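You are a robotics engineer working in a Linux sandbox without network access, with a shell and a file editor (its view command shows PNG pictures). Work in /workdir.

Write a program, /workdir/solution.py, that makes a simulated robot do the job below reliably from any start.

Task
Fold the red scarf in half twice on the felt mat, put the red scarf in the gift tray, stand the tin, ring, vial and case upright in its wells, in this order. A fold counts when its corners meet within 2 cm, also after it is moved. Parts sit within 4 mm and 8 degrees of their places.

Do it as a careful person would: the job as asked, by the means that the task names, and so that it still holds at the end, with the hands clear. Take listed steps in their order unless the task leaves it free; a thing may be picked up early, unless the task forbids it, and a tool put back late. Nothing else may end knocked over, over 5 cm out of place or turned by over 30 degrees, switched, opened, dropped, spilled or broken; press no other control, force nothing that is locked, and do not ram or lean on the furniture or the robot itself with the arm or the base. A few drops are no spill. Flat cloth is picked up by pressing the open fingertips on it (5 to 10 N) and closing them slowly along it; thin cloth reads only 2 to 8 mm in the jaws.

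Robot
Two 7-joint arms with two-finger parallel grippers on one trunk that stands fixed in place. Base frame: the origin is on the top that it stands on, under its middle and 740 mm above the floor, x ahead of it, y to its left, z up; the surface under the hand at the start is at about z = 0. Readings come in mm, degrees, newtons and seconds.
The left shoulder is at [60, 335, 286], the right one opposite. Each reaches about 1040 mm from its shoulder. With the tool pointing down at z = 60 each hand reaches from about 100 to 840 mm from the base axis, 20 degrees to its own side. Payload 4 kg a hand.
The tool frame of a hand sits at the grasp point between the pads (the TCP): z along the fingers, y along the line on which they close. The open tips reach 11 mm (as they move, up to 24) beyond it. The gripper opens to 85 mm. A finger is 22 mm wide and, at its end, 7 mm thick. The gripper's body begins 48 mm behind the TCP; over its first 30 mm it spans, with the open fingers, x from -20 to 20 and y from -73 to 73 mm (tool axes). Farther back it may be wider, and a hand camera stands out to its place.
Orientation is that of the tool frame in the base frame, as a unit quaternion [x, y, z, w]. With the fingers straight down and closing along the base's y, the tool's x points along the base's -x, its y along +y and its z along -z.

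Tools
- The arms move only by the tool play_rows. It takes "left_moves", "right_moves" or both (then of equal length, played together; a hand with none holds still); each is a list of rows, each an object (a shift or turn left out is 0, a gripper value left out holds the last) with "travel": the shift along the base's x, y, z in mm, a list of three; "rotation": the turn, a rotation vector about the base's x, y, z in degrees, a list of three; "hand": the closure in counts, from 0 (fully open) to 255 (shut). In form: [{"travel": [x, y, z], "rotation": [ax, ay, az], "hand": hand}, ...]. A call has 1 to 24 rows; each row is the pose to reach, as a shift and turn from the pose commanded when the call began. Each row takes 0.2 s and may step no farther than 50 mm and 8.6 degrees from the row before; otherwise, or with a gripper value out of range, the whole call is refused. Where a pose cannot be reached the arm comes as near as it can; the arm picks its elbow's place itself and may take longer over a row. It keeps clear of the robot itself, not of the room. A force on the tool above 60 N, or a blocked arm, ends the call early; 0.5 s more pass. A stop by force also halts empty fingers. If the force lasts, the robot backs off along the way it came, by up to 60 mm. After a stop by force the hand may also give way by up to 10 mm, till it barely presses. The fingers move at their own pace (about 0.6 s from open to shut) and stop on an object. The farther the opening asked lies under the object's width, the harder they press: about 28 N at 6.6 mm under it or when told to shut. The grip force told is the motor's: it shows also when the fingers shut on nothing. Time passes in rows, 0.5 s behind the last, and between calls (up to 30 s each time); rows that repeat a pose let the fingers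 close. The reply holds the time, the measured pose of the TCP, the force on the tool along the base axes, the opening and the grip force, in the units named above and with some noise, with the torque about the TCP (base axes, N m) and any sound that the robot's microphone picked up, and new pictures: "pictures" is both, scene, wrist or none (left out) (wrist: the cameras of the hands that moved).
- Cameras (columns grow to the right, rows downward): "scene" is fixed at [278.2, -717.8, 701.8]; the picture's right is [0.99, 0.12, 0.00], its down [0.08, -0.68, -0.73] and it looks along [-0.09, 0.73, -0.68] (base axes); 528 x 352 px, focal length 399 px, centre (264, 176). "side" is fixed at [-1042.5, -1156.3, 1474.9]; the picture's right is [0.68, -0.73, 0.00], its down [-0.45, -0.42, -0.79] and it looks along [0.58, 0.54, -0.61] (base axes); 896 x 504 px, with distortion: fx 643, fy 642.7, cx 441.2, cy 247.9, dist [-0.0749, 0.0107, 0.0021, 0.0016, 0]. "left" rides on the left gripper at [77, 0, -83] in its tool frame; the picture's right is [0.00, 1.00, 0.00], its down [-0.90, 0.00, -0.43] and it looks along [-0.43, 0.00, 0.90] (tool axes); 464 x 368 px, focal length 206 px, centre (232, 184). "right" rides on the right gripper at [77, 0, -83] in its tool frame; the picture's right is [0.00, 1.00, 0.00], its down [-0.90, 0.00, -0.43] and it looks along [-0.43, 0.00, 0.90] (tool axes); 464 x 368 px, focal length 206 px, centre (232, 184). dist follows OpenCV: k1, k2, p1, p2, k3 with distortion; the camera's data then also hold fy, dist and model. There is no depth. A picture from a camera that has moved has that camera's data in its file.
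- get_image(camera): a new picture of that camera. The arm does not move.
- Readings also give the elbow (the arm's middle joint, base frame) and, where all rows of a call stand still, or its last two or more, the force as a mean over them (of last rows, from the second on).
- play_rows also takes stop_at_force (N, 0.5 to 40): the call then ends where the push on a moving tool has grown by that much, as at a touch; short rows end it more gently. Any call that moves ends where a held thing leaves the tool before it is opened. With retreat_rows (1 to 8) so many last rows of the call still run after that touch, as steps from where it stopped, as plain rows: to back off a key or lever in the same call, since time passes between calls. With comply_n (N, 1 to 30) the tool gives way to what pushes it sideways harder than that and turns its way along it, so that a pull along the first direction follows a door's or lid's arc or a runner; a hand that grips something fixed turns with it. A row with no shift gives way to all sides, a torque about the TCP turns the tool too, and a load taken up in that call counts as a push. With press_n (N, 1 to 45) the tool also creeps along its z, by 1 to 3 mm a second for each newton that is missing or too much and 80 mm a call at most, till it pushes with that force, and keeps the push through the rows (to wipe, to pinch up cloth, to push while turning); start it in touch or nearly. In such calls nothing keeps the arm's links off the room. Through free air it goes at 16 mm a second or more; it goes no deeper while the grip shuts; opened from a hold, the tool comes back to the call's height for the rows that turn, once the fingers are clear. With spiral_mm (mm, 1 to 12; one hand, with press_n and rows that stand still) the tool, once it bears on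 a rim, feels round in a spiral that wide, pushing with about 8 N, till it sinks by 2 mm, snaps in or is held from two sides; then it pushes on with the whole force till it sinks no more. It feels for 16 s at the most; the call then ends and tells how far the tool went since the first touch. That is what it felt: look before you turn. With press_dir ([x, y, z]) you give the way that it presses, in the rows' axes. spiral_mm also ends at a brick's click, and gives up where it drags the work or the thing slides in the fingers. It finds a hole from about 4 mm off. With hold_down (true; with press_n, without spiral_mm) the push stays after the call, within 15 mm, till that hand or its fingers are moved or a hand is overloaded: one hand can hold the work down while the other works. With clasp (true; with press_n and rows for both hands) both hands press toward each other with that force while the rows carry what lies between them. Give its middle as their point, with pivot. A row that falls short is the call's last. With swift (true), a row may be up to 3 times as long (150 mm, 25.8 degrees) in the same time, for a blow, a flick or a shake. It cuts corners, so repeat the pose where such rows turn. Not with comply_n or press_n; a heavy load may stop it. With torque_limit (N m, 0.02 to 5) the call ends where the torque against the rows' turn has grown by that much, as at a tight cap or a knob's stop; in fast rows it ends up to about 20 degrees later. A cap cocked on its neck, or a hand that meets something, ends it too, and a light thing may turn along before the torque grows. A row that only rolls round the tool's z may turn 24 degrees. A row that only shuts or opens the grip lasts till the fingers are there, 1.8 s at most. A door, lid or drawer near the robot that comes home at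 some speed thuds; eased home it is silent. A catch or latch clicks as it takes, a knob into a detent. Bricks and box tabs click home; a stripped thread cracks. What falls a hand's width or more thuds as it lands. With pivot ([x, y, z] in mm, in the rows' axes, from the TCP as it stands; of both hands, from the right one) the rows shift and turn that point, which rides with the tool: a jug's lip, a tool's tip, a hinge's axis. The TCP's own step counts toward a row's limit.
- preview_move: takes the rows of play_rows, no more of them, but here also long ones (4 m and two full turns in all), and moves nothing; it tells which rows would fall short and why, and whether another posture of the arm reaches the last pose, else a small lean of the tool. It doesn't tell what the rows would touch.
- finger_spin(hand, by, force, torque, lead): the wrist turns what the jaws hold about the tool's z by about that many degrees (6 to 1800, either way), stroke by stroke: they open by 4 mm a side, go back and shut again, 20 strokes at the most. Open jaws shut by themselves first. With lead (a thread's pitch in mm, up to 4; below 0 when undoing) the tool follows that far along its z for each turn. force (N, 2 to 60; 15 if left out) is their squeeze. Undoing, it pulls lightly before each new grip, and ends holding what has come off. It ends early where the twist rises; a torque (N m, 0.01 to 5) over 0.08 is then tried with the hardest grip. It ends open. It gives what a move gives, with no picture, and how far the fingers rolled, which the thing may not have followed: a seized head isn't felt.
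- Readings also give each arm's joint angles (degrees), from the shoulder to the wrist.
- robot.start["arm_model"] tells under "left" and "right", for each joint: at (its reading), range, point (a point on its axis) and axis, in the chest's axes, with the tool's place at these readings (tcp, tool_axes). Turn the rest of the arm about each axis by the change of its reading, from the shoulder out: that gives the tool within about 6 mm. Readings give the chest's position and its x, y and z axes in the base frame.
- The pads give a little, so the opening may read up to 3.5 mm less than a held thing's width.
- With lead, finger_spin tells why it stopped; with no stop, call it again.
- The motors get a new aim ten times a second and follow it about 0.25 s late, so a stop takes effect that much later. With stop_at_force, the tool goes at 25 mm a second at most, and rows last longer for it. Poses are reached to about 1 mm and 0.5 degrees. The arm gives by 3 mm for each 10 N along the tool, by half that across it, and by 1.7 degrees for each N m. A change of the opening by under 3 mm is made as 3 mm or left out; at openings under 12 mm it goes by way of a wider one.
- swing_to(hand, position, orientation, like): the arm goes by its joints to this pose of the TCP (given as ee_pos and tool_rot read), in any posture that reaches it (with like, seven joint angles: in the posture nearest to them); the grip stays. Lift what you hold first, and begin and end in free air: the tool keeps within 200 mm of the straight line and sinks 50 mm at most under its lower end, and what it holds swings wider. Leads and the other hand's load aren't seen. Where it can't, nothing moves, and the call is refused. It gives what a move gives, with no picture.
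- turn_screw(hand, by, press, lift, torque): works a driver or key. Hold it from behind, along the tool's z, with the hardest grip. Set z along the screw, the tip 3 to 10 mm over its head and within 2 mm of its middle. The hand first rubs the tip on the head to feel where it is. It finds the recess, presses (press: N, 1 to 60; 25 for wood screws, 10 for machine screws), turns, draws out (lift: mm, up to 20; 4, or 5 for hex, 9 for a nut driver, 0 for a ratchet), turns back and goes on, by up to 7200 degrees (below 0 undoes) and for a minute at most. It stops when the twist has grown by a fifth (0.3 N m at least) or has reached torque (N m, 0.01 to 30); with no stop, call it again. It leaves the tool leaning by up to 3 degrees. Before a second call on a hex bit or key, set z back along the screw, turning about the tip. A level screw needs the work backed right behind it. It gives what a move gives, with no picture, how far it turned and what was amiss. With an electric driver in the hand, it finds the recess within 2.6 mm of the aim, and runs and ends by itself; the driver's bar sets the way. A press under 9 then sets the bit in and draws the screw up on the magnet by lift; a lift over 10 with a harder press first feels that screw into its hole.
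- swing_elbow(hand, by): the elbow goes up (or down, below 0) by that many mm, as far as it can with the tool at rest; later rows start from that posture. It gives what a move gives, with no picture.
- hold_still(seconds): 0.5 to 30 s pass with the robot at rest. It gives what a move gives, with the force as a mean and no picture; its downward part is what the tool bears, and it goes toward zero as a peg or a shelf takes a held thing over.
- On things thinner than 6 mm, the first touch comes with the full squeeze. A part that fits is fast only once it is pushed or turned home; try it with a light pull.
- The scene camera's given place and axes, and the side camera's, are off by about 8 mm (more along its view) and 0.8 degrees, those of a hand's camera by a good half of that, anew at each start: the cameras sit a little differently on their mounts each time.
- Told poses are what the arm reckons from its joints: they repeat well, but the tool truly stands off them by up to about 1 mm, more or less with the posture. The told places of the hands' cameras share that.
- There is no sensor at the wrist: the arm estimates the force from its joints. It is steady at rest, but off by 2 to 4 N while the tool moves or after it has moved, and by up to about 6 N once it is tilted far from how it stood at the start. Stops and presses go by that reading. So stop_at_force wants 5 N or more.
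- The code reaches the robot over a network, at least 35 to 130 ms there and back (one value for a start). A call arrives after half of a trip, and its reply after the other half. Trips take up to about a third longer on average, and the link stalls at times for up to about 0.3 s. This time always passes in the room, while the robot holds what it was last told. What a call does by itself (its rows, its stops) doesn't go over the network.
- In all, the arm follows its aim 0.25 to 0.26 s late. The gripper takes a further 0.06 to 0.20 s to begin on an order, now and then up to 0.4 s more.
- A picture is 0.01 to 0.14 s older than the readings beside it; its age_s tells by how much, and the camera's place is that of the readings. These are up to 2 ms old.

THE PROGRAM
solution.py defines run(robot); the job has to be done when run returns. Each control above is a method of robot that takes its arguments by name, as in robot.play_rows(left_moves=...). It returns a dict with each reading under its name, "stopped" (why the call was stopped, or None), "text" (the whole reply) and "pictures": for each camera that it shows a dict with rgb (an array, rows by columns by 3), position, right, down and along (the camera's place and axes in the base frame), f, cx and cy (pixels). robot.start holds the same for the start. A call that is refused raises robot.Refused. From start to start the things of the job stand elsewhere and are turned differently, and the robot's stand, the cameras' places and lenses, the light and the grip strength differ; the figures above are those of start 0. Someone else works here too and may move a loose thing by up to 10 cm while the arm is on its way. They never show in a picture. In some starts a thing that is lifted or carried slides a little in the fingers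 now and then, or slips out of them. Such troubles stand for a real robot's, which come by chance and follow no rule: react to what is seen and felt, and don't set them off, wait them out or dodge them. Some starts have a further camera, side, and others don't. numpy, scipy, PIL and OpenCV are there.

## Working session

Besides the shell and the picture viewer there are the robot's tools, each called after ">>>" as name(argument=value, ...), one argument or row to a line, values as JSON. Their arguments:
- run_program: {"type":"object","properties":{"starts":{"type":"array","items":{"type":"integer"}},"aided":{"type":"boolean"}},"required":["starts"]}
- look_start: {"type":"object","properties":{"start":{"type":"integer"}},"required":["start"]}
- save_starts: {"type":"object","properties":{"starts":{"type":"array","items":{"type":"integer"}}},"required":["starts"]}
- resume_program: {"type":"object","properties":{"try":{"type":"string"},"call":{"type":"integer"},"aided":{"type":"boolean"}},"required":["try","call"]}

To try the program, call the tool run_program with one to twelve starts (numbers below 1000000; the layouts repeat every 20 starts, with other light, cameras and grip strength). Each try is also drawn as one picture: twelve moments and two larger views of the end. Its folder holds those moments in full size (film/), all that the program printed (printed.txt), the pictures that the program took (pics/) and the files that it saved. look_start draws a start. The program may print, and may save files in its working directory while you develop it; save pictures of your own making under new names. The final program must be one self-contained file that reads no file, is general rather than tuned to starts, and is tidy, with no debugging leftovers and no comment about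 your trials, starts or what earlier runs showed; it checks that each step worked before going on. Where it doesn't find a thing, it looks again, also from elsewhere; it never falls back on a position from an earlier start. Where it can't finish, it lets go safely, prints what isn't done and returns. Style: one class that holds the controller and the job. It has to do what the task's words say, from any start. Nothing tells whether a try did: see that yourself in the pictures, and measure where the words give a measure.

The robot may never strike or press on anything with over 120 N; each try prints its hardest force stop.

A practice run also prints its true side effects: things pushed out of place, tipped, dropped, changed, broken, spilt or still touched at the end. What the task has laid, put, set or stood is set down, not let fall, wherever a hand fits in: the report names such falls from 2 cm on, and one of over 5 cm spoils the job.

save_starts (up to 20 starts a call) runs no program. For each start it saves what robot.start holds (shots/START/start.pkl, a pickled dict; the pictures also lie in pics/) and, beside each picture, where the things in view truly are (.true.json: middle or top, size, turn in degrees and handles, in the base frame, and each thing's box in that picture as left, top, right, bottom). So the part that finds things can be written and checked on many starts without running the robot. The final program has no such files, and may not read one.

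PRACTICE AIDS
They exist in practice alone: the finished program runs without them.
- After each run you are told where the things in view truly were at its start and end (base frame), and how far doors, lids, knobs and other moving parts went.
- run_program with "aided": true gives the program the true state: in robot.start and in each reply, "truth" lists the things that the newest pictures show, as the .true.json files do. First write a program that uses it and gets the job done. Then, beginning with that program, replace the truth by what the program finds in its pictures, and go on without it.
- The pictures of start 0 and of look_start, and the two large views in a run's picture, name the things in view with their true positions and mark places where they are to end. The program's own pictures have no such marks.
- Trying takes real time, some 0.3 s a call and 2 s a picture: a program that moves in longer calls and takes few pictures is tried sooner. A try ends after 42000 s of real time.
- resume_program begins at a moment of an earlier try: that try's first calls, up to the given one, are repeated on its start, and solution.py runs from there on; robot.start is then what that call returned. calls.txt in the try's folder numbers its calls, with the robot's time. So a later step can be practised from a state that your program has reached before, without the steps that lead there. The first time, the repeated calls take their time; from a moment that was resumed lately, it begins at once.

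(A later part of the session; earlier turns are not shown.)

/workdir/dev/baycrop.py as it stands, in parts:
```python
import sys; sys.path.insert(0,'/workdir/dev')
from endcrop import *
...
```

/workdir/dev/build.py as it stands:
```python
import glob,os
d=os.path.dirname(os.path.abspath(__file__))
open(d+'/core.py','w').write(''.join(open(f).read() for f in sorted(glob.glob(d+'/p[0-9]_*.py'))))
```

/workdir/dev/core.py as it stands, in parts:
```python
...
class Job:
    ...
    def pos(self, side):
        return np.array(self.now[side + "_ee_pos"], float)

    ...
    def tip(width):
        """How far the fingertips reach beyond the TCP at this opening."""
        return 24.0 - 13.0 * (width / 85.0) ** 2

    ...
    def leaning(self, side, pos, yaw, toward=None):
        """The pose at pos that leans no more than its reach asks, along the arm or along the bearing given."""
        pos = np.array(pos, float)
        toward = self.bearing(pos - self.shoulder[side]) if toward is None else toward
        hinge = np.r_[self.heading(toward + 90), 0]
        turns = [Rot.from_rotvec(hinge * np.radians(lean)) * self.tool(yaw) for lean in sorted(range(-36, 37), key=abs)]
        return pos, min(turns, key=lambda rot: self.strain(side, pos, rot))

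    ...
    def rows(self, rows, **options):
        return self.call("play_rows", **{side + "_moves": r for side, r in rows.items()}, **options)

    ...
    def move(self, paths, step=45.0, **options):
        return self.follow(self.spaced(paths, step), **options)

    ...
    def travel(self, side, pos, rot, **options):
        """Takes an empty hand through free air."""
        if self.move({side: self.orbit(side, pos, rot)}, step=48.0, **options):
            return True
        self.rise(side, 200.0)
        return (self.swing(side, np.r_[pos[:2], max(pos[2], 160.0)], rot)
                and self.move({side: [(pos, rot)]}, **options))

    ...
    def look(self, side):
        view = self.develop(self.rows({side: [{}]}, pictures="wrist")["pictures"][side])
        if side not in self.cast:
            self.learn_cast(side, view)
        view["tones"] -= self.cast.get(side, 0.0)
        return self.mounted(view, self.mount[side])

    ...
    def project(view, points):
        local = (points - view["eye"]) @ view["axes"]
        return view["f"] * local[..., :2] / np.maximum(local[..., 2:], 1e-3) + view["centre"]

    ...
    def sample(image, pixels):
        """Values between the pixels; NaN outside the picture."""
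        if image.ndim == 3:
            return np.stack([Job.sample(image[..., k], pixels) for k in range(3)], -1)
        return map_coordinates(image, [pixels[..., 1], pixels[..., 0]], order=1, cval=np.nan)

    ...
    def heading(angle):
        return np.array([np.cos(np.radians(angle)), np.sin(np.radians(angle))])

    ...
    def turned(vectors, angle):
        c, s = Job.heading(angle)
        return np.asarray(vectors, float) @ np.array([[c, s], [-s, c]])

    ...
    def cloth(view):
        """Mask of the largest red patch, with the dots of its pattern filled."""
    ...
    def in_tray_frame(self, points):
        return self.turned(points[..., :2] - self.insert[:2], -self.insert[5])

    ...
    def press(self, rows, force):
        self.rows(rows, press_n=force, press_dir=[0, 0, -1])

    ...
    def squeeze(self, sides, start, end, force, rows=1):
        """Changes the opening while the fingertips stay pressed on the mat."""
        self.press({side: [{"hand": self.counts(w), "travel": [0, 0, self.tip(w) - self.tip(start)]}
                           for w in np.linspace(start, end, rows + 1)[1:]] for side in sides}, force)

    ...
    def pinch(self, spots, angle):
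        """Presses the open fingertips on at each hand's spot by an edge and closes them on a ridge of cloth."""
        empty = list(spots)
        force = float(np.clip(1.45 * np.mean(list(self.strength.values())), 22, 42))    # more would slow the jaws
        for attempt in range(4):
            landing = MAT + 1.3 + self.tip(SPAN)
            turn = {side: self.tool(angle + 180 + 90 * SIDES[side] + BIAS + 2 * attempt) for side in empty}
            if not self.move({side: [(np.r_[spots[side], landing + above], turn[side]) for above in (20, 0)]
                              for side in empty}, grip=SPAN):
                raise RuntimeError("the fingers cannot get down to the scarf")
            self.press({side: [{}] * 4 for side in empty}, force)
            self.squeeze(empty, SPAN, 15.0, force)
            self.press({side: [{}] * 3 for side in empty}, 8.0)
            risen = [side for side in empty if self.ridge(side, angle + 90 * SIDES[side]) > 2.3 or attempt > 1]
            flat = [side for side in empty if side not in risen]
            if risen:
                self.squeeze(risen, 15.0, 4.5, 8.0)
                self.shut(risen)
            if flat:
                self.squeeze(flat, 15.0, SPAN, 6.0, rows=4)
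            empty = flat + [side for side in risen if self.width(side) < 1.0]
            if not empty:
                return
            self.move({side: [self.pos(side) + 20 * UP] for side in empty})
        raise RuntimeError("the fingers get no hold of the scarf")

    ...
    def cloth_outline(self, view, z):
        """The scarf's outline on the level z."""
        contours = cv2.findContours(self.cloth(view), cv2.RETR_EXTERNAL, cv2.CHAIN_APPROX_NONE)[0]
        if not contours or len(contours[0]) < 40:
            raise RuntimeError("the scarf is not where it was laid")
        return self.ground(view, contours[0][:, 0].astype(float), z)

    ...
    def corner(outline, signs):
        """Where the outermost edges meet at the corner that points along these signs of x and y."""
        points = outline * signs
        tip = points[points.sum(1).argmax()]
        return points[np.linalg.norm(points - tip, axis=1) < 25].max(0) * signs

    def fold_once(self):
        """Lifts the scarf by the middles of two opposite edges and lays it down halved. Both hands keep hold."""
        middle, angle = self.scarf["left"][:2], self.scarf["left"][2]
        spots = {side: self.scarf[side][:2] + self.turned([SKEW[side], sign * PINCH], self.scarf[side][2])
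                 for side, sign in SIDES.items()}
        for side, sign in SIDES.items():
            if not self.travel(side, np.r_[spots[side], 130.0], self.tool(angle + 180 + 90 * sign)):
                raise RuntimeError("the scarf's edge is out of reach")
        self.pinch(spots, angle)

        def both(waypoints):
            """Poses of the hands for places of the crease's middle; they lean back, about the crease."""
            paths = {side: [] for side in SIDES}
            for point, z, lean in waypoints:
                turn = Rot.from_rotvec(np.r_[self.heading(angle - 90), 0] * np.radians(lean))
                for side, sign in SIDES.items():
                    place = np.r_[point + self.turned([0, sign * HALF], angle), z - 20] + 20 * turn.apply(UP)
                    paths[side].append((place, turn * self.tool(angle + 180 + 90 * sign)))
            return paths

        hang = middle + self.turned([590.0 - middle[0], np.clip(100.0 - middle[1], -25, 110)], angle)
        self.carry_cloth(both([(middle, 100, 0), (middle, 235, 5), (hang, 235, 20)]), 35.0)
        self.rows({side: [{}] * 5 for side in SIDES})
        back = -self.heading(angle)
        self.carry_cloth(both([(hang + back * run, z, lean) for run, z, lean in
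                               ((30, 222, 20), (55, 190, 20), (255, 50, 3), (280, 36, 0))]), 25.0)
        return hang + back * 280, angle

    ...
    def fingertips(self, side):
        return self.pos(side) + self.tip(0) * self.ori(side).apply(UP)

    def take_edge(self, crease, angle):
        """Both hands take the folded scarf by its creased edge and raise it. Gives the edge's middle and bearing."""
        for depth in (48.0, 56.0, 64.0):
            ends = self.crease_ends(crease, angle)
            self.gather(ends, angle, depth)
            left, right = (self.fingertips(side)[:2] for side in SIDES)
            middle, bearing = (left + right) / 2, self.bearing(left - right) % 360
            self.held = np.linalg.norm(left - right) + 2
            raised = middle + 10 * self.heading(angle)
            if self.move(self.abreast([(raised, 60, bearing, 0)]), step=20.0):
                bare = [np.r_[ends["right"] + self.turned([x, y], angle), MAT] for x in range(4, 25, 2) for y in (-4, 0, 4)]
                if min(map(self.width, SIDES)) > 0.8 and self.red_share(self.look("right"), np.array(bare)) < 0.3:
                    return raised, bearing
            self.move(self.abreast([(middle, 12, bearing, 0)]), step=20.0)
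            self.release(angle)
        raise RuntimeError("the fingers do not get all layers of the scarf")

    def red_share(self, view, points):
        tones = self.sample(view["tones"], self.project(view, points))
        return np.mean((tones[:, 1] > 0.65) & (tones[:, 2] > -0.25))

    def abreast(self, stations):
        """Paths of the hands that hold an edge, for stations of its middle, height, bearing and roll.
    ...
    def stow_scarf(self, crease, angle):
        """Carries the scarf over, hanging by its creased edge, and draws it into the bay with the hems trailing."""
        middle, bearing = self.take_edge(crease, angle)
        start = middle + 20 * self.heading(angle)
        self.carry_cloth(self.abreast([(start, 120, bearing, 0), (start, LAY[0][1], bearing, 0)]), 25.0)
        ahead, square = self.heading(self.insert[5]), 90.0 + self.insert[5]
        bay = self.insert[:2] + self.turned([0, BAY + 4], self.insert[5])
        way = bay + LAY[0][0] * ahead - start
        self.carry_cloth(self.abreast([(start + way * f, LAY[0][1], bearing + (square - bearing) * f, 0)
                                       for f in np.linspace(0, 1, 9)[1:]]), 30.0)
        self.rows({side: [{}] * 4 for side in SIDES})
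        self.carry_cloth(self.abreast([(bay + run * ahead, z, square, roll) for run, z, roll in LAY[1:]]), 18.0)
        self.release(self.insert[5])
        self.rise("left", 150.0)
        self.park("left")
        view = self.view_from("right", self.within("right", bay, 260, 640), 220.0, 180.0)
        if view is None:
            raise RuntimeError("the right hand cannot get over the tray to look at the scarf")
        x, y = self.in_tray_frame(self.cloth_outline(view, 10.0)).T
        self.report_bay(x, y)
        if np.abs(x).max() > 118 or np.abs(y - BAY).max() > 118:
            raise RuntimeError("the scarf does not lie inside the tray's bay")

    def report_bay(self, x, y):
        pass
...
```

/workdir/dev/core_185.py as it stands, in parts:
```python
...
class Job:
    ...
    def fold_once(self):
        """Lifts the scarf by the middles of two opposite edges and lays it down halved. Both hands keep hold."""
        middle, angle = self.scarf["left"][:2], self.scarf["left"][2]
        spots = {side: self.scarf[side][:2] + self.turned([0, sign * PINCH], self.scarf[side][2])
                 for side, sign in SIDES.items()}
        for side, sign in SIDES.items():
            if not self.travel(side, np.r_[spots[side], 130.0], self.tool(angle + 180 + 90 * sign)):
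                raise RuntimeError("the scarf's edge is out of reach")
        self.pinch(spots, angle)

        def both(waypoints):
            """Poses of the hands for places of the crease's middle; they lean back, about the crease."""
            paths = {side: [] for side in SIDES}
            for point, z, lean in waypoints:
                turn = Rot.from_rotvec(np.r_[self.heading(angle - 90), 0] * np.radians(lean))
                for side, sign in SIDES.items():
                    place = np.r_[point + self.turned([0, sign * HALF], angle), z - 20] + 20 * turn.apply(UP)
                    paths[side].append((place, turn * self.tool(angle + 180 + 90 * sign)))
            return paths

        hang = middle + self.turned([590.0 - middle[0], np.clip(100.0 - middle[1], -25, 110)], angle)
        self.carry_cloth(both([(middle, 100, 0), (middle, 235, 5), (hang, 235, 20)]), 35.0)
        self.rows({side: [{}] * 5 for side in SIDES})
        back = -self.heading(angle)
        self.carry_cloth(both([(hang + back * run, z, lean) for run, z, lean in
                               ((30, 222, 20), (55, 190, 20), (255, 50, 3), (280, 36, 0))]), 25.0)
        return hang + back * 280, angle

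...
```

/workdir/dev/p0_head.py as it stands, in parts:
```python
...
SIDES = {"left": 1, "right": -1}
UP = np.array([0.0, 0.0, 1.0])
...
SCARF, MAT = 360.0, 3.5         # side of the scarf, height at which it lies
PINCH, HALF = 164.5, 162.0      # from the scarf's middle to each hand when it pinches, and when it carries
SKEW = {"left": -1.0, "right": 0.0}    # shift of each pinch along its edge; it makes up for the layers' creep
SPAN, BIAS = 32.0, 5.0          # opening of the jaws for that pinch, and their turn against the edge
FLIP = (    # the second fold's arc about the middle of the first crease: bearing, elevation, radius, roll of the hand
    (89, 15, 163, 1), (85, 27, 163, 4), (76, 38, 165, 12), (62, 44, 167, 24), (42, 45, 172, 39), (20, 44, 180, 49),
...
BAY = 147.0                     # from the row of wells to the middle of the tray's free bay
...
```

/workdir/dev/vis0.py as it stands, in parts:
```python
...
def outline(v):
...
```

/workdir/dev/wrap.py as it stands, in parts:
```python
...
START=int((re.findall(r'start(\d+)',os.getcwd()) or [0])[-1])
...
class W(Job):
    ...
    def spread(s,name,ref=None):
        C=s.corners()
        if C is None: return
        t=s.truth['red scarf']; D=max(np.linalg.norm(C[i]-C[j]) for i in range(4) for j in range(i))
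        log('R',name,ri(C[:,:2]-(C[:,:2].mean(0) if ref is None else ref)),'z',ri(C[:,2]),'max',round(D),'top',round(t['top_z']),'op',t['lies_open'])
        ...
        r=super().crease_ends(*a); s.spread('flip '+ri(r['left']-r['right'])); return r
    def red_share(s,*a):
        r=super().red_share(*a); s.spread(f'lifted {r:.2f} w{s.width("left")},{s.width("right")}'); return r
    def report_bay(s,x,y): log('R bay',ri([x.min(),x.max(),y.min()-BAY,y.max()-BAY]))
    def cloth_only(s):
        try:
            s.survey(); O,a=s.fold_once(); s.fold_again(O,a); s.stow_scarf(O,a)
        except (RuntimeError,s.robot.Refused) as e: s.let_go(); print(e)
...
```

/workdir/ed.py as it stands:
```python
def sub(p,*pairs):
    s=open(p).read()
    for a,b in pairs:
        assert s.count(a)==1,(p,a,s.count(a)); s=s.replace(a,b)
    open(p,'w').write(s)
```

View /workdir/t1.png

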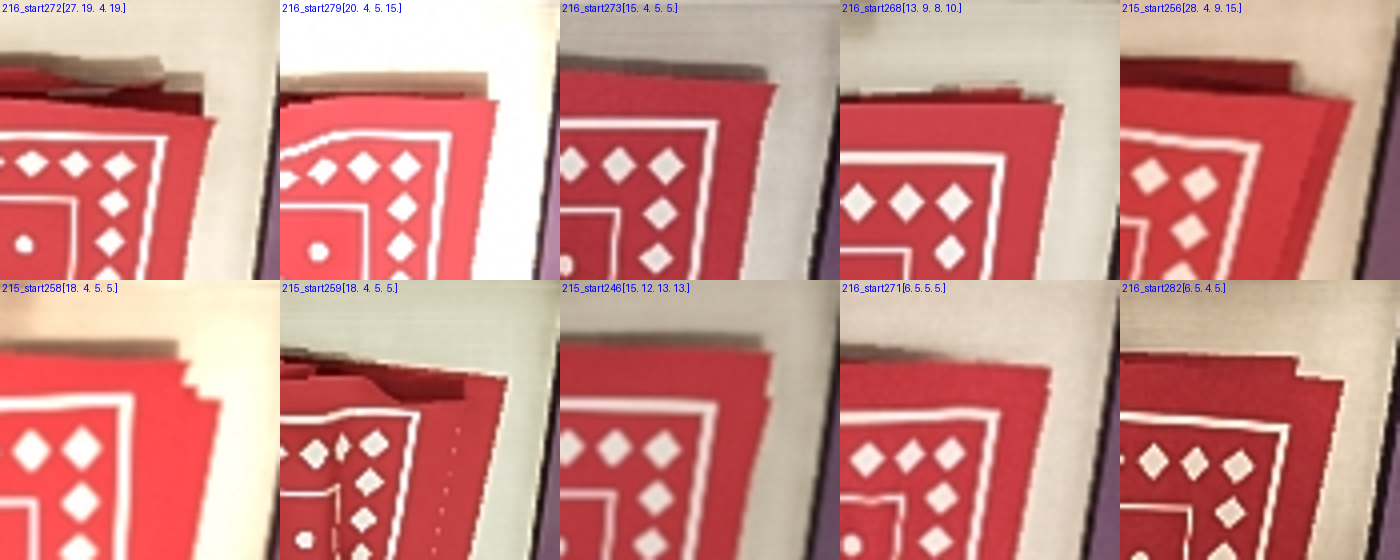

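```bash
cd /workdir; cat > /tmp/e.py <<'E'
import sys; sys.path[:0]=['/workdir','/workdir/dev']
from ed import sub
sub('dev/p0_head.py',
('''SKEW = {"left": -1.0, "right": 0.0}    # shift of each pinch along its edge; it makes up for the layers' creep
SPAN, BIAS = 32.0, 5.0          # opening of the jaws for that pinch, and their turn against the edge
''','''SPAN, BIAS = 32.0, 5.0          # opening of the jaws for that pinch, and their turn, which makes the cloth buckle
COUNTER = 12.0                  # their turn the other way for the rest of the pinch, which brings the halves in line
'''))
sub('dev/p3_cloth.py',
('''            if risen:
                self.squeeze(risen, 15.0, 4.5, 8.0)
''','''            if risen:
                back = -(BIAS + 2 * attempt + COUNTER)
                self.rows({side: [{"travel": [0, 0, z], "rotation": [0, 0, back * share]} for z, share in
                                  ((5, 0), (5, 0), (5, 1 / 3), (5, 2 / 3), (5, 1), (5, 1), (1, 1))] for side in risen})
                self.press({side: [{}] * 3 for side in risen}, 8.0)
                self.squeeze(risen, 15.0, 4.5, 8.0)
'''),
('self.turned([SKEW[side], sign * PINCH]','self.turned([0, sign * PINCH]'),
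('''        hang = middle + self.turned([590.0 - middle[0], np.clip(100.0 - middle[1], -25, 110)], angle)
''','''        aside = np.clip(100.0 - middle[1], -25, 110)
        hang = middle + self.turned([np.clip(705 - (middle[1] + aside) / 3, 590, 610) - middle[0], aside], angle)
'''),
('''            raised = middle + 10 * self.heading(angle)
            if self.move(self.abreast([(raised, 60, bearing, 0)]), step=20.0):
                bare = [np.r_[ends["right"] + self.turned([x, y], angle), MAT] for x in range(4, 25, 2) for y in (-4, 0, 4)]
                if min(map(self.width, SIDES)) > 0.8 and self.red_share(self.look("right"), np.array(bare)) < 0.3:
                    return raised, bearing
''','''            raised = middle + 16 * self.heading(angle)
            if (self.move(self.abreast([(raised, 60, bearing, 0)]), step=20.0)
                    and min(map(self.width, SIDES)) > 0.8 and self.left_behind(angle) < 0.04):
                return raised, bearing
'''),
('''    def red_share(self, view, points):
        tones = self.sample(view["tones"], self.project(view, points))
        return np.mean((tones[:, 1] > 0.65) & (tones[:, 2] > -0.25))
''','''    def left_behind(self, angle):
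        """The share of the mat behind the right hand's raised edge that is still covered with cloth."""
        view = self.look("right")
        places = self.fingertips("right")[:2] + self.turned(np.mgrid[-50:-14:2, -14:28:2].reshape(2, -1).T, angle)
        tones = self.sample(view["tones"], self.project(view, np.c_[places, np.full(len(places), MAT)]))
        return np.mean((tones[:, 1] > 0.65) & (tones[:, 2] > -0.25))
'''),
('''        x, y = self.in_tray_frame(self.cloth_outline(view, 10.0)).T
        self.report_bay(x, y)
        if np.abs(x).max() > 118 or np.abs(y - BAY).max() > 118:
            raise RuntimeError("the scarf does not lie inside the tray's bay")
''','''        outline = self.in_tray_frame(self.cloth_outline(view, 8.0))
        self.report_bay(*outline.T)
        if np.abs(outline - [0, BAY]).max() > 118:
            raise RuntimeError("the scarf does not lie inside the tray's bay")
        self.pat(self.insert[:2] + self.turned(self.corner(outline, (1, -1)) + [-24, 20], self.insert[5]))

    def pat(self, place):
        """Presses the scarf's open corner down, where the hems may have curled up."""
        _, rot = self.leaning("right", np.r_[place, MAT + self.tip(14)], 90.0 + self.insert[5])
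        inward = self.turned([-1, 1], self.insert[5])
        path = [(np.r_[place + run * inward, z] - self.tip(14) * rot.apply(UP), rot)
                for run, z in ((10, 70), (10, 34), (0, 14), (0, 8))]
        if self.travel("right", *path[0], grip=14.0) and self.move({"right": path[1:]}, step=12.0):
            self.press({"right": [{}] * 8}, 6.0)
        self.move({"right": [self.pos("right") + 60 * UP]}, step=15.0)
'''),
('BAY + 4]','BAY - 1]'))
sub('dev/wrap.py',
('''    def red_share(s,*a):
        r=super().red_share(*a)''','''    def pat(s,*a):
        s.spread('laid'); super().pat(*a); s.look('right')
    def left_behind(s,*a):
        r=super().left_behind(*a)'''))
E
python3 /tmp/e.py && python3 dev/build.py && cat > solution.py <<'E'
import sys; sys.path.insert(0,'/workdir/dev')
from wrap import *
import core
core.COUNTER=(14.,9.)[START%2]
class X(W):
    def gather(s,*a):
        super().gather(*a); s.spread('shut')
    def pinch(s,*a):
        super().pinch(*a); s.spread('pinched')
def run(robot): X(robot).cloth_only()
E
```

```text
(no output)
```

>>> run_program(
  starts=[290,291,292,293,294,295,296,297,298,299,302,309],
  aided=true,
)

```text
start 290: the program ran to its end; ended at 177 s after 80 calls; force stops 0; side effects: none; picture: runs/217_start290/film.png
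truly, at the start (base frame, mm): red scarf middle [400.0, 353.0, 3.0], its own corners [[220.0, 533.0, 3.0], [220.0, 173.0, 3.0], [580.0, 173.0, 3.0], [580.0, 533.0, 3.0]], 100% lying open; felt mat top [460.0, 373.0, 3.0], turned 90.0 degrees; gift tray top [292.0, -38.0, 4.0], turned 90.0 degrees; hair pin tin middle [593.0, -301.0, 13.0], turned 20.0 degrees; wooden scarf ring middle [355.0, -286.0, 13.0], turned 100.0 degrees; glitter vial middle [115.0, -228.0, 21.0], turned -153.0 degrees; brooch case middle [450.0, -291.0, 15.0], turned 18.0 degrees; small wicker basket middle [512.0, -85.0, 20.0], turned -89.0 degrees; gift tray middle [292.0, -78.0, 15.0], turned -90.0 degrees; hair stick pattern card middle [619.0, -645.0, 133.0], turned -90.0 degrees; bare hair stick middle [232.0, -447.0, 22.0], turned -90.0 degrees; bare hair stick middle [232.0, -485.0, 22.0], turned -90.0 degrees; stick rest middle [210.0, -485.0, 11.0], turned -90.0 degrees; bare hair stick middle [232.0, -523.0, 22.0], turned -90.0 degrees
truly, at the end (base frame, mm): red scarf middle [288.0, -38.0, 10.0], its own corners [[354.0, -139.0, 10.0], [378.0, -112.0, 5.0], [367.0, -124.0, 5.0], [344.0, -140.0, 5.0]], 22% lying open; felt mat top [460.0, 373.0, 3.0], turned 90.0 degrees; gift tray top [292.0, -37.0, 4.0], turned 90.0 degrees; hair pin tin middle [593.0, -301.0, 13.0], turned 20.0 degrees; wooden scarf ring middle [355.0, -286.0, 13.0], turned 100.0 degrees; glitter vial middle [115.0, -228.0, 21.0], turned -153.0 degrees; brooch case middle [450.0, -291.0, 15.0], turned 18.0 degrees; gift tray middle [292.0, -77.0, 15.0], turned -90.0 degrees; small wicker basket middle [512.0, -85.0, 20.0], turned -89.0 degrees; bare hair stick middle [232.0, -447.0, 22.0], turned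 -90.0 degrees; folded teal t-shirt middle [345.0, 768.0, 31.0], turned -89.0 degrees; bare hair stick middle [232.0, -485.0, 22.0], turned -90.0 degrees; stick rest middle [210.0, -485.0, 11.0], turned -90.0 degrees; folded teal t-shirt middle [355.0, 772.0, 10.0], turned -91.0 degrees; bare hair stick middle [232.0, -523.0, 22.0], turned -90.0 degrees

start 291: the program ran to its end; ended at 165 s after 80 calls; force stops 0; side effects: none; picture: runs/217_start291/film.png
truly, at the start (base frame, mm): red scarf middle [400.0, 53.0, 3.0], its own corners [[220.0, 233.0, 3.0], [220.0, -127.0, 3.0], [580.0, -127.0, 3.0], [580.0, 233.0, 3.0]], 100% lying open; felt mat top [460.0, 73.0, 3.0], turned 90.0 degrees; gift tray top [292.0, -337.0, 4.0], turned 90.0 degrees; hair pin tin middle [389.0, -616.0, 13.0], turned -72.0 degrees; wooden scarf ring middle [167.0, -580.0, 13.0], turned 93.0 degrees; glitter vial middle [100.0, -637.0, 21.0], turned 35.0 degrees; brooch case middle [513.0, -626.0, 15.0], turned 39.0 degrees; bare hair stick middle [232.0, -822.0, 22.0], turned -90.0 degrees; bare hair stick middle [232.0, -784.0, 22.0], turned -90.0 degrees; bare hair stick middle [232.0, -746.0, 22.0], turned -90.0 degrees; stick rest middle [210.0, -785.0, 11.0], turned -90.0 degrees; spacer bead middle [160.0, -930.0, 8.0], turned -90.0 degrees; pearl bead middle [210.0, -930.0, 11.0], turned -90.0 degrees; pearl bead middle [260.0, -930.0, 11.0], turned -90.0 degrees; bead tray middle [210.0, -1030.0, 5.0], turned -90.0 degrees; small wicker basket middle [522.0, -391.0, 20.0], turned -99.0 degrees
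truly, at the end (base frame, mm): red scarf middle [287.0, -336.0, 9.0], its own corners [[370.0, -422.0, 5.0], [358.0, -425.0, 4.0], [360.0, -427.0, 5.0], [363.0, -422.0, 5.0]], 22% lying open; felt mat top [460.0, 73.0, 3.0], turned 90.0 degrees; gift tray top [292.0, -337.0, 4.0], turned 90.0 degrees; hair pin tin middle [389.0, -616.0, 13.0], turned -72.0 degrees; wooden scarf ring middle [167.0, -580.0, 13.0], turned 93.0 degrees; glitter vial middle [100.0, -637.0, 21.0], turned 35.0 degrees; brooch case middle [513.0, -626.0, 15.0], turned 39.0 degrees; gift tray middle [292.0, -377.0, 15.0], turned -90.0 degrees; small wicker basket middle [522.0, -391.0, 20.0], turned -99.0 degrees; folded teal t-shirt middle [345.0, 468.0, 31.0], turned -89.0 degrees; bare hair stick middle [232.0, -746.0, 22.0], turned -90.0 degrees; folded teal t-shirt middle [355.0, 472.0, 10.0], turned -91.0 degrees; bare hair stick middle [232.0, -784.0, 22.0], turned -90.0 degrees; stick rest middle [210.0, -785.0, 11.0], turned -90.0 degrees; bare hair stick middle [232.0, -822.0, 22.0], turned -90.0 degrees

start 292: the program ran to its end; ended at 175 s after 78 calls; force stops 0; side effects: none; picture: runs/217_start292/film.png
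truly, at the start (base frame, mm): red scarf middle [350.0, 3.0, 3.0], its own corners [[170.0, 183.0, 3.0], [170.0, -177.0, 3.0], [530.0, -177.0, 3.0], [530.0, 183.0, 3.0]], 100% lying open; felt mat top [410.0, 23.0, 3.0], turned 90.0 degrees; gift tray top [242.0, -388.0, 4.0], turned 90.0 degrees; hair pin tin middle [75.0, -614.0, 13.0], turned 163.0 degrees; wooden scarf ring middle [369.0, -690.0, 13.0], turned 30.0 degrees; glitter vial middle [468.0, -695.0, 21.0], turned -77.0 degrees; brooch case middle [290.0, -664.0, 15.0], turned -11.0 degrees; bare hair stick middle [182.0, -797.0, 22.0], turned -90.0 degrees; bare hair stick middle [182.0, -835.0, 22.0], turned -90.0 degrees; stick rest middle [160.0, -835.0, 11.0], turned -90.0 degrees; bare hair stick middle [182.0, -873.0, 22.0], turned -90.0 degrees; gift tray middle [242.0, -428.0, 15.0], turned -90.0 degrees
truly, at the end (base frame, mm): red scarf middle [239.0, -383.0, 8.0], its own corners [[318.0, -467.0, 6.0], [322.0, -459.0, 4.0], [325.0, -464.0, 5.0], [318.0, -467.0, 5.0]], 20% lying open; felt mat top [410.0, 23.0, 3.0], turned 90.0 degrees; gift tray top [242.0, -387.0, 4.0], turned 90.0 degrees; hair pin tin middle [75.0, -614.0, 13.0], turned 163.0 degrees; wooden scarf ring middle [369.0, -690.0, 13.0], turned 30.0 degrees; glitter vial middle [468.0, -695.0, 21.0], turned -77.0 degrees; brooch case middle [290.0, -664.0, 15.0], turned -11.0 degrees; gift tray middle [242.0, -427.0, 15.0], turned -90.0 degrees; small wicker basket middle [457.0, -438.0, 20.0], turned -92.0 degrees; folded teal t-shirt middle [295.0, 418.0, 31.0], turned -89.0 degrees; folded teal t-shirt middle [305.0, 422.0, 10.0], turned -91.0 degrees; bare hair stick middle [182.0, -797.0, 22.0], turned -90.0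 degrees; bare hair stick middle [182.0, -835.0, 22.0], turned -90.0 degrees; stick rest middle [160.0, -835.0, 11.0], turned -90.0 degrees; teal t-shirt middle [598.0, 502.0, 40.0], its own corners (two of the hem, then the upper outer ends) [[519.0, 497.0, 9.0], [591.0, 506.0, 9.0], [647.0, 403.0, 9.0], [543.0, 579.0, 9.0]], the middle of its top edge [682.0, 479.0, 13.0], 20% lying open; wicker basket middle [595.0, 492.0, 45.0], turned -90.0 degrees

start 293: the program ran to its end; ended at 171 s after 80 calls; force stops 0; side effects: none; picture: runs/217_start293/film.png
truly, at the start (base frame, mm): red scarf middle [400.0, 53.0, 3.0], its own corners [[220.0, 233.0, 3.0], [220.0, -127.0, 3.0], [580.0, -127.0, 3.0], [580.0, 233.0, 3.0]], 100% lying open; felt mat top [460.0, 73.0, 3.0], turned 90.0 degrees; gift tray top [292.0, -338.0, 4.0], turned 90.0 degrees; hair pin tin middle [490.0, -626.0, 13.0], turned -103.0 degrees; wooden scarf ring middle [248.0, -629.0, 13.0], turned 62.0 degrees; glitter vial middle [131.0, -597.0, 21.0], turned -55.0 degrees; brooch case middle [358.0, -616.0, 15.0], turned -176.0 degrees; bare hair stick middle [232.0, -785.0, 22.0], turned -90.0 degrees; bare hair stick middle [232.0, -747.0, 22.0], turned -90.0 degrees; bare hair stick middle [232.0, -823.0, 22.0], turned -90.0 degrees; stick rest middle [210.0, -785.0, 11.0], turned -90.0 degrees; pearl bead middle [210.0, -930.0, 11.0], turned -90.0 degrees; pearl bead middle [260.0, -930.0, 11.0], turned -90.0 degrees; spacer bead middle [160.0, -930.0, 8.0], turned -90.0 degrees; bead tray middle [210.0, -1030.0, 5.0], turned -90.0 degrees; small wicker basket middle [560.0, -394.0, 20.0], turned -97.0 degrees
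truly, at the end (base frame, mm): red scarf middle [285.0, -331.0, 8.0], its own corners [[368.0, -411.0, 11.0], [372.0, -405.0, 9.0], [372.0, -414.0, 9.0], [368.0, -412.0, 11.0]], 20% lying open; felt mat top [460.0, 73.0, 3.0], turned 90.0 degrees; gift tray top [292.0, -338.0, 4.0], turned 90.0 degrees; hair pin tin middle [490.0, -626.0, 13.0], turned -103.0 degrees; wooden scarf ring middle [248.0, -629.0, 13.0], turned 62.0 degrees; glitter vial middle [131.0, -597.0, 21.0], turned -55.0 degrees; brooch case middle [358.0, -616.0, 15.0], turned -176.0 degrees; gift tray middle [292.0, -378.0, 15.0], turned -90.0 degrees; small wicker basket middle [560.0, -394.0, 20.0], turned -97.0 degrees; folded teal t-shirt middle [345.0, 468.0, 31.0], turned -89.0 degrees; folded teal t-shirt middle [355.0, 472.0, 10.0], turned -91.0 degrees; bare hair stick middle [232.0, -747.0, 22.0], turned -90.0 degrees; bare hair stick middle [232.0, -785.0, 22.0], turned -90.0 degrees; stick rest middle [210.0, -785.0, 11.0], turned -90.0 degrees

start 294: the program ran to its end; ended at 175 s after 80 calls; force stops 0; side effects: none; picture: runs/217_start294/film.png
truly, at the start (base frame, mm): red scarf middle [400.0, 53.0, 3.0], its own corners [[220.0, 233.0, 3.0], [220.0, -127.0, 3.0], [580.0, -127.0, 3.0], [580.0, 233.0, 3.0]], 100% lying open; felt mat top [460.0, 73.0, 3.0], turned 90.0 degrees; gift tray top [292.0, -337.0, 4.0], turned 90.0 degrees; hair pin tin middle [150.0, -597.0, 13.0], turned -50.0 degrees; wooden scarf ring middle [526.0, -609.0, 13.0], turned 136.0 degrees; glitter vial middle [460.0, -618.0, 21.0], turned 139.0 degrees; brooch case middle [389.0, -598.0, 15.0], turned -114.0 degrees; small wicker basket middle [496.0, -387.0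, 20.0], turned -90.0 degrees; gift tray middle [292.0, -377.0, 15.0], turned -90.0 degrees; bare hair stick middle [232.0, -746.0, 22.0], turned -90.0 degrees
truly, at the end (base frame, mm): red scarf middle [286.0, -332.0, 9.0], its own corners [[366.0, -415.0, 10.0], [372.0, -407.0, 5.0], [368.0, -418.0, 5.0], [365.0, -413.0, 9.0]], 20% lying open; felt mat top [460.0, 73.0, 3.0], turned 90.0 degrees; gift tray top [292.0, -337.0, 4.0], turned 90.0 degrees; hair pin tin middle [150.0, -597.0, 13.0], turned -50.0 degrees; wooden scarf ring middle [526.0, -609.0, 13.0], turned 136.0 degrees; glitter vial middle [460.0, -618.0, 21.0], turned 139.0 degrees; brooch case middle [389.0, -598.0, 15.0], turned -114.0 degrees; gift tray middle [292.0, -377.0, 15.0], turned -90.0 degrees; small wicker basket middle [496.0, -387.0, 20.0], turned -90.0 degrees; folded teal t-shirt middle [345.0, 468.0, 31.0], turned -89.0 degrees; folded teal t-shirt middle [355.0, 472.0, 10.0], turned -91.0 degrees; bare hair stick middle [232.0, -746.0, 22.0], turned -90.0 degrees; bare hair stick middle [232.0, -784.0, 22.0], turned -90.0 degrees; stick rest middle [210.0, -785.0, 11.0], turned -90.0 degrees; bare hair stick middle [232.0, -822.0, 22.0], turned -90.0 degrees

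start 295: the program ran to its end; ended at 176 s after 83 calls; force stops 0; side effects: none; picture: runs/217_start295/film.png
truly, at the start (base frame, mm): red scarf middle [350.0, 3.0, 3.0], its own corners [[170.0, 183.0, 3.0], [170.0, -177.0, 3.0], [530.0, -177.0, 3.0], [530.0, 183.0, 3.0]], 100% lying open; felt mat top [410.0, 23.0, 3.0], turned 90.0 degrees; gift tray top [242.0, -387.0, 4.0], turned 90.0 degrees; hair pin tin middle [44.0, -629.0, 13.0], turned 74.0 degrees; wooden scarf ring middle [260.0, -647.0, 13.0], turned -21.0 degrees; glitter vial middle [366.0, -710.0, 21.0], turned 144.0 degrees; brooch case middle [429.0, -690.0, 15.0], turned -3.0 degrees; bare hair stick middle [182.0, -796.0, 22.0], turned -90.0 degrees; bare hair stick middle [182.0, -834.0, 22.0], turned -90.0 degrees; bare hair stick middle [182.0, -872.0, 22.0], turned -90.0 degrees; stick rest middle [160.0, -835.0, 11.0], turned -90.0 degrees; pearl bead middle [210.0, -980.0, 11.0], turned -90.0 degrees; pearl bead middle [160.0, -980.0, 11.0], turned -90.0 degrees; spacer bead middle [110.0, -980.0, 8.0], turned -90.0 degrees; bead tray middle [160.0, -1080.0, 5.0], turned -90.0 degrees; gift tray middle [242.0, -427.0, 15.0], turned -90.0 degrees
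truly, at the end (base frame, mm): red scarf middle [237.0, -385.0, 10.0], its own corners [[314.0, -475.0, 8.0], [325.0, -461.0, 5.0], [323.0, -466.0, 7.0], [312.0, -471.0, 7.0]], 20% lying open; felt mat top [410.0, 23.0, 3.0], turned 90.0 degrees; gift tray top [242.0, -387.0, 4.0], turned 90.0 degrees; hair pin tin middle [44.0, -629.0, 13.0], turned 74.0 degrees; wooden scarf ring middle [260.0, -647.0, 13.0], turned -21.0 degrees; glitter vial middle [366.0, -710.0, 21.0], turned 144.0 degrees; brooch case middle [429.0, -690.0, 15.0], turned -3.0 degrees; gift tray middle [242.0, -427.0, 15.0], turned -90.0 degrees; small wicker basket middle [490.0, -452.0, 20.0], turned -93.0 degrees; folded teal t-shirt middle [295.0, 418.0, 31.0], turned -89.0 degrees; folded teal t-shirt middle [305.0, 422.0, 10.0], turned -91.0 degrees; bare hair stick middle [182.0, -796.0, 22.0], turned -90.0 degrees; bare hair stick middle [182.0, -834.0, 22.0], turned -90.0 degrees; stick rest middle [160.0, -835.0, 11.0], turned -90.0 degrees; teal t-shirt middle [598.0, 502.0, 40.0], its own corners (two of the hem, then the upper outer ends) [[519.0, 497.0, 9.0], [591.0, 506.0, 9.0], [647.0, 404.0, 9.0], [543.0, 579.0, 9.0]], the middle of its top edge [682.0, 480.0, 13.0], 20% lying open; wicker basket middle [595.0, 493.0, 45.0], turned -90.0 degrees

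start 296: the program ran to its end; ended at 168 s after 80 calls; force stops 0; side effects: none; picture: runs/217_start296/film.png
truly, at the start (base frame, mm): red scarf middle [400.0, 303.0, 3.0], its own corners [[220.0, 483.0, 3.0], [220.0, 123.0, 3.0], [580.0, 123.0, 3.0], [580.0, 483.0, 3.0]], 100% lying open; felt mat top [460.0, 323.0, 3.0], turned 90.0 degrees; gift tray top [292.0, -87.0, 4.0], turned 90.0 degrees; hair pin tin middle [237.0, -346.0, 13.0], turned -85.0 degrees; wooden scarf ring middle [433.0, -378.0, 13.0], turned 1.0 degrees; glitter vial middle [605.0, -348.0, 21.0], turned -138.0 degrees; brooch case middle [329.0, -384.0, 15.0], turned 121.0 degrees; hair stick pattern card middle [619.0, -695.0, 133.0], turned -90.0 degrees; small wicker basket middle [496.0, -137.0, 20.0], turned -90.0 degrees; gift tray middle [292.0, -127.0, 15.0], turned -90.0 degrees; bare hair stick middle [232.0, -496.0, 22.0], turned -90.0 degrees; bare hair stick middle [232.0, -534.0, 22.0], turned -90.0 degrees; bare hair stick middle [232.0, -572.0, 22.0], turned -90.0 degrees; stick rest middle [210.0, -535.0, 11.0], turned -90.0 degrees; pearl bead middle [260.0, -680.0, 11.0], turned -90.0 degrees
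truly, at the end (base frame, mm): red scarf middle [288.0, -85.0, 9.0], its own corners [[365.0, -176.0, 5.0], [366.0, -157.0, 4.0], [373.0, -164.0, 4.0], [359.0, -178.0, 4.0]], 20% lying open; felt mat top [460.0, 323.0, 3.0], turned 90.0 degrees; gift tray top [292.0, -87.0, 4.0], turned 90.0 degrees; hair pin tin middle [237.0, -346.0, 13.0], turned -85.0 degrees; wooden scarf ring middle [433.0, -378.0, 13.0], turned 1.0 degrees; glitter vial middle [605.0, -348.0, 21.0], turned -138.0 degrees; brooch case middle [329.0, -384.0, 15.0], turned 121.0 degrees; gift tray middle [292.0, -127.0, 15.0], turned -90.0 degrees; small wicker basket middle [496.0, -137.0, 20.0], turned -90.0 degrees; bare hair stick middle [232.0, -496.0, 22.0], turned -90.0 degrees; folded teal t-shirt middle [345.0, 718.0, 31.0], turned -89.0 degrees; bare hair stick middle [232.0, -534.0, 22.0], turned -90.0 degrees; stick rest middle [210.0, -535.0, 11.0], turned -90.0 degrees; folded teal t-shirt middle [355.0, 722.0, 10.0], turned -91.0 degrees; bare hair stick middle [232.0, -572.0, 22.0], turned -90.0 degrees

start 297: the program ran to its end; ended at 170 s after 80 calls; force stops 0; side effects: none; picture: runs/217_start297/film.png
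truly, at the start (base frame, mm): red scarf middle [400.0, 353.0, 3.0], its own corners [[220.0, 533.0, 3.0], [220.0, 173.0, 3.0], [580.0, 173.0, 3.0], [580.0, 533.0, 3.0]], 100% lying open; felt mat top [460.0, 373.0, 3.0], turned 90.0 degrees; gift tray top [292.0, -37.0, 4.0], turned 90.0 degrees; hair pin tin middle [339.0, -333.0, 13.0], turned 129.0 degrees; wooden scarf ring middle [109.0, -187.0, 13.0], turned 130.0 degrees; glitter vial middle [527.0, -282.0, 21.0], turned -107.0 degrees; brooch case middle [194.0, -327.0, 15.0], turned -143.0 degrees; small wicker basket middle [516.0, -85.0, 20.0], turned -87.0 degrees; gift tray middle [292.0, -77.0, 15.0], turned -90.0 degrees; bare hair stick middle [232.0, -446.0, 22.0], turned -90.0 degrees
truly, at the end (base frame, mm): red scarf middle [287.0, -33.0, 9.0], its own corners [[364.0, -128.0, 8.0], [376.0, -101.0, 4.0], [364.0, -116.0, 4.0], [364.0, -119.0, 4.0]], 21% lying open; felt mat top [460.0, 373.0, 3.0], turned 90.0 degrees; gift tray top [292.0, -37.0, 4.0], turned 90.0 degrees; hair pin tin middle [339.0, -333.0, 13.0], turned 129.0 degrees; wooden scarf ring middle [109.0, -187.0, 13.0], turned 130.0 degrees; glitter vial middle [527.0, -282.0, 21.0], turned -107.0 degrees; brooch case middle [194.0, -327.0, 15.0], turned -143.0 degrees; gift tray middle [292.0, -77.0, 15.0], turned -90.0 degrees; small wicker basket middle [516.0, -85.0, 20.0], turned -87.0 degrees; bare hair stick middle [232.0, -446.0, 22.0], turned -90.0 degrees; folded teal t-shirt middle [345.0, 768.0, 31.0], turned -89.0 degrees; bare hair stick middle [232.0, -484.0, 22.0], turned -90.0 degrees; stick rest middle [210.0, -485.0, 11.0], turned -90.0 degrees; folded teal t-shirt middle [355.0, 772.0, 10.0], turned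 -91.0 degrees; bare hair stick middle [232.0, -522.0, 22.0], turned -90.0 degrees

start 298: the program ran to its end; ended at 174 s after 80 calls; force stops 0; side effects: none; picture: runs/217_start298/film.png
truly, at the start (base frame, mm): red scarf middle [350.0, 353.0, 3.0], its own corners [[170.0, 533.0, 3.0], [170.0, 173.0, 3.0], [530.0, 173.0, 3.0], [530.0, 533.0, 3.0]], 100% lying open; felt mat top [410.0, 373.0, 3.0], turned 90.0 degrees; gift tray top [242.0, -38.0, 4.0], turned 90.0 degrees; hair pin tin middle [373.0, -304.0, 13.0], turned -97.0 degrees; wooden scarf ring middle [189.0, -349.0, 13.0], turned 143.0 degrees; glitter vial middle [449.0, -348.0, 21.0], turned 24.0 degrees; brooch case middle [179.0, -275.0, 15.0], turned -66.0 degrees; small wicker basket middle [482.0, -86.0, 20.0], turned -90.0 degrees; gift tray middle [242.0, -78.0, 15.0], turned -90.0 degrees; bare hair stick middle [182.0, -447.0, 22.0], turned -90.0 degrees; hair stick pattern card middle [569.0, -645.0, 133.0], turned -90.0 degrees; bare hair stick middle [182.0, -485.0, 22.0], turned -90.0 degrees; stick rest middle [160.0, -485.0, 11.0], turned -90.0 degrees; bare hair stick middle [182.0, -523.0, 22.0], turned -90.0 degrees
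truly, at the end (base frame, mm): red scarf middle [247.0, -34.0, 8.0], its own corners [[336.0, -116.0, 5.0], [320.0, -121.0, 4.0], [320.0, -127.0, 5.0], [336.0, -115.0, 4.0]], 22% lying open; felt mat top [410.0, 373.0, 3.0], turned 90.0 degrees; gift tray top [242.0, -37.0, 4.0], turned 90.0 degrees; hair pin tin middle [373.0, -304.0, 13.0], turned -97.0 degrees; wooden scarf ring middle [189.0, -349.0, 13.0], turned 143.0 degrees; glitter vial middle [449.0, -348.0, 21.0], turned 24.0 degrees; brooch case middle [179.0, -275.0, 15.0], turned -66.0 degrees; gift tray middle [242.0, -77.0, 15.0], turned -90.0 degrees; small wicker basket middle [482.0, -86.0, 20.0], turned -90.0 degrees; bare hair stick middle [182.0, -447.0, 22.0], turned -90.0 degrees; folded teal t-shirt middle [295.0, 768.0, 31.0], turned -89.0 degrees; bare hair stick middle [182.0, -485.0, 22.0], turned -90.0 degrees; folded teal t-shirt middle [305.0, 772.0, 10.0], turned -91.0 degrees; stick rest middle [160.0, -485.0, 11.0], turned -90.0 degrees; bare hair stick middle [182.0, -523.0, 22.0], turned -90.0 degrees

start 299: the program ran to its end; ended at 165 s after 79 calls; force stops 0; side effects: none; picture: runs/217_start299/film.png
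truly, at the start (base frame, mm): red scarf middle [350.0, 3.0, 3.0], its own corners [[170.0, 183.0, 3.0], [170.0, -177.0, 3.0], [530.0, -177.0, 3.0], [530.0, 183.0, 3.0]], 100% lying open; felt mat top [410.0, 23.0, 3.0], turned 90.0 degrees; gift tray top [242.0, -387.0, 4.0], turned 90.0 degrees; hair pin tin middle [191.0, -636.0, 13.0], turned 131.0 degrees; wooden scarf ring middle [418.0, -670.0, 13.0], turned 155.0 degrees; glitter vial middle [38.0, -625.0, 21.0], turned -22.0 degrees; brooch case middle [319.0, -651.0, 15.0], turned -34.0 degrees; bare hair stick middle [182.0, -796.0, 22.0], turned -90.0 degrees; bare hair stick middle [182.0, -834.0, 22.0], turned -90.0 degrees; bare hair stick middle [182.0, -872.0, 22.0], turned -90.0 degrees; stick rest middle [160.0, -835.0, 11.0], turned -90.0 degrees; pearl bead middle [210.0, -980.0, 11.0], turned -90.0 degrees; pearl bead middle [160.0, -980.0, 11.0], turned -90.0 degrees; spacer bead middle [110.0, -980.0, 8.0], turned -90.0 degrees; bead tray middle [160.0, -1080.0, 5.0], turned -90.0 degrees; gift tray middle [242.0, -427.0, 15.0], turned -90.0 degrees
truly, at the end (base frame, mm): red scarf middle [235.0, -385.0, 10.0], its own corners [[313.0, -474.0, 17.0], [309.0, -469.0, 5.0], [308.0, -473.0, 6.0], [310.0, -471.0, 12.0]], 20% lying open; felt mat top [410.0, 23.0, 3.0], turned 90.0 degrees; gift tray top [242.0, -387.0, 4.0], turned 90.0 degrees; hair pin tin middle [191.0, -636.0, 13.0], turned 131.0 degrees; wooden scarf ring middle [418.0, -670.0, 13.0], turned 155.0 degrees; glitter vial middle [38.0, -625.0, 21.0], turned -22.0 degrees; brooch case middle [319.0, -651.0, 15.0], turned -34.0 degrees; gift tray middle [242.0, -427.0, 15.0], turned -90.0 degrees; small wicker basket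 middle [489.0, -452.0, 20.0], turned -83.0 degrees; folded teal t-shirt middle [295.0, 418.0, 31.0], turned -89.0 degrees; folded teal t-shirt middle [305.0, 422.0, 10.0], turned -91.0 degrees; bare hair stick middle [182.0, -796.0, 22.0], turned -90.0 degrees; bare hair stick middle [182.0, -834.0, 22.0], turned -90.0 degrees; stick rest middle [160.0, -835.0, 11.0], turned -90.0 degrees; teal t-shirt middle [598.0, 502.0, 40.0], its own corners (two of the hem, then the upper outer ends) [[519.0, 497.0, 9.0], [591.0, 506.0, 9.0], [647.0, 404.0, 9.0], [543.0, 579.0, 9.0]], the middle of its top edge [682.0, 480.0, 13.0], 20% lying open; bare hair stick middle [182.0, -872.0, 22.0], turned -90.0 degrees

start 302: the program ran to its end; ended at 172 s after 80 calls; force stops 0; side effects: none; picture: runs/217_start302/film.png
truly, at the start (base frame, mm): red scarf middle [400.0, 153.0, 3.0], its own corners [[220.0, 333.0, 3.0], [220.0, -27.0, 3.0], [580.0, -27.0, 3.0], [580.0, 333.0, 3.0]], 100% lying open; felt mat top [460.0, 173.0, 3.0], turned 90.0 degrees; gift tray top [292.0, -238.0, 4.0], turned 90.0 degrees; hair pin tin middle [545.0, -533.0, 13.0], turned -57.0 degrees; wooden scarf ring middle [162.0, -542.0, 13.0], turned -142.0 degrees; glitter vial middle [369.0, -502.0, 21.0], turned 82.0 degrees; brooch case middle [301.0, -531.0, 15.0], turned -171.0 degrees; small wicker basket middle [531.0, -291.0, 20.0], turned -88.0 degrees; gift tray middle [292.0, -278.0, 15.0], turned -90.0 degrees; bare hair stick middle [232.0, -647.0, 22.0], turned -90.0 degrees; hair stick pattern card middle [619.0, -845.0, 133.0], turned -90.0 degrees; bare hair stick middle [232.0, -685.0, 22.0], turned -90.0 degrees; stick rest middle [210.0,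 -685.0, 11.0], turned -90.0 degrees; bare hair stick middle [232.0, -723.0, 22.0], turned -90.0 degrees
truly, at the end (base frame, mm): red scarf middle [287.0, -234.0, 8.0], its own corners [[366.0, -321.0, 5.0], [372.0, -314.0, 4.0], [370.0, -321.0, 5.0], [360.0, -322.0, 5.0]], 21% lying open; felt mat top [460.0, 173.0, 3.0], turned 90.0 degrees; gift tray top [292.0, -238.0, 4.0], turned 90.0 degrees; hair pin tin middle [545.0, -533.0, 13.0], turned -57.0 degrees; wooden scarf ring middle [162.0, -542.0, 13.0], turned -142.0 degrees; glitter vial middle [369.0, -502.0, 21.0], turned 82.0 degrees; brooch case middle [301.0, -531.0, 15.0], turned -171.0 degrees; gift tray middle [292.0, -278.0, 15.0], turned -90.0 degrees; small wicker basket middle [531.0, -291.0, 20.0], turned -88.0 degrees; bare hair stick middle [232.0, -647.0, 22.0], turned -90.0 degrees; folded teal t-shirt middle [345.0, 568.0, 31.0], turned -89.0 degrees; bare hair stick middle [232.0, -685.0, 22.0], turned -90.0 degrees; folded teal t-shirt middle [355.0, 572.0, 10.0], turned -91.0 degrees; stick rest middle [210.0, -685.0, 11.0], turned -90.0 degrees; bare hair stick middle [232.0, -723.0, 22.0], turned -90.0 degrees

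start 309: the program ran to its end; ended at 192 s after 85 calls; force stops 0; side effects: none; picture: runs/217_start309/film.png
truly, at the start (base frame, mm): red scarf middle [350.0, -97.0, 3.0], its own corners [[170.0, 83.0, 3.0], [170.0, -277.0, 3.0], [530.0, -277.0, 3.0], [530.0, 83.0, 3.0]], 100% lying open; felt mat top [410.0, -77.0, 3.0], turned 90.0 degrees; gift tray top [242.0, -487.0, 4.0], turned 90.0 degrees; hair pin tin middle [11.0, -748.0, 13.0], turned 102.0 degrees; wooden scarf ring middle [230.0, -786.0, 13.0], turned 177.0 degrees; glitter vial middle [86.0, -677.0, 21.0], turned -39.0 degrees; brooch case middle [464.0, -746.0, 15.0], turned -91.0 degrees; small wicker basket middle [462.0, -536.0, 20.0], turned -96.0 degrees; gift tray middle [242.0, -527.0, 15.0], turned -90.0 degrees; bare hair stick middle [182.0, -896.0, 22.0], turned -90.0 degrees; bare hair stick middle [182.0, -934.0, 22.0], turned -90.0 degrees
truly, at the end (base frame, mm): red scarf middle [236.0, -477.0, 8.0], its own corners [[320.0, -557.0, 5.0], [327.0, -548.0, 4.0], [326.0, -556.0, 5.0], [320.0, -555.0, 5.0]], 21% lying open; felt mat top [410.0, -77.0, 3.0], turned 90.0 degrees; gift tray top [242.0, -487.0, 4.0], turned 90.0 degrees; hair pin tin middle [11.0, -748.0, 13.0], turned 102.0 degrees; wooden scarf ring middle [230.0, -786.0, 13.0], turned 177.0 degrees; glitter vial middle [86.0, -677.0, 21.0], turned -39.0 degrees; brooch case middle [464.0, -746.0, 15.0], turned -91.0 degrees; gift tray middle [242.0, -527.0, 15.0], turned -90.0 degrees; small wicker basket middle [462.0, -536.0, 20.0], turned -96.0 degrees; folded teal t-shirt middle [295.0, 318.0, 31.0], turned -89.0 degrees; folded teal t-shirt middle [305.0, 322.0, 10.0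], turned -91.0 degrees; bare hair stick middle [182.0, -896.0, 22.0], turned -90.0 degrees; teal t-shirt middle [598.0, 402.0, 40.0], its own corners (two of the hem, then the upper outer ends) [[519.0, 397.0, 9.0], [591.0, 406.0, 9.0], [647.0, 304.0, 9.0], [543.0, 479.0, 9.0]], the middle of its top edge [682.0, 380.0, 13.0], 20% lying open; wicker basket middle [595.0, 393.0, 45.0], turned -90.0 degrees; bare hair stick middle [182.0, -934.0, 22.0], turned -90.0 degrees; stick rest middle [160.0, -935.0, 11.0], turned -90.0 degrees
```

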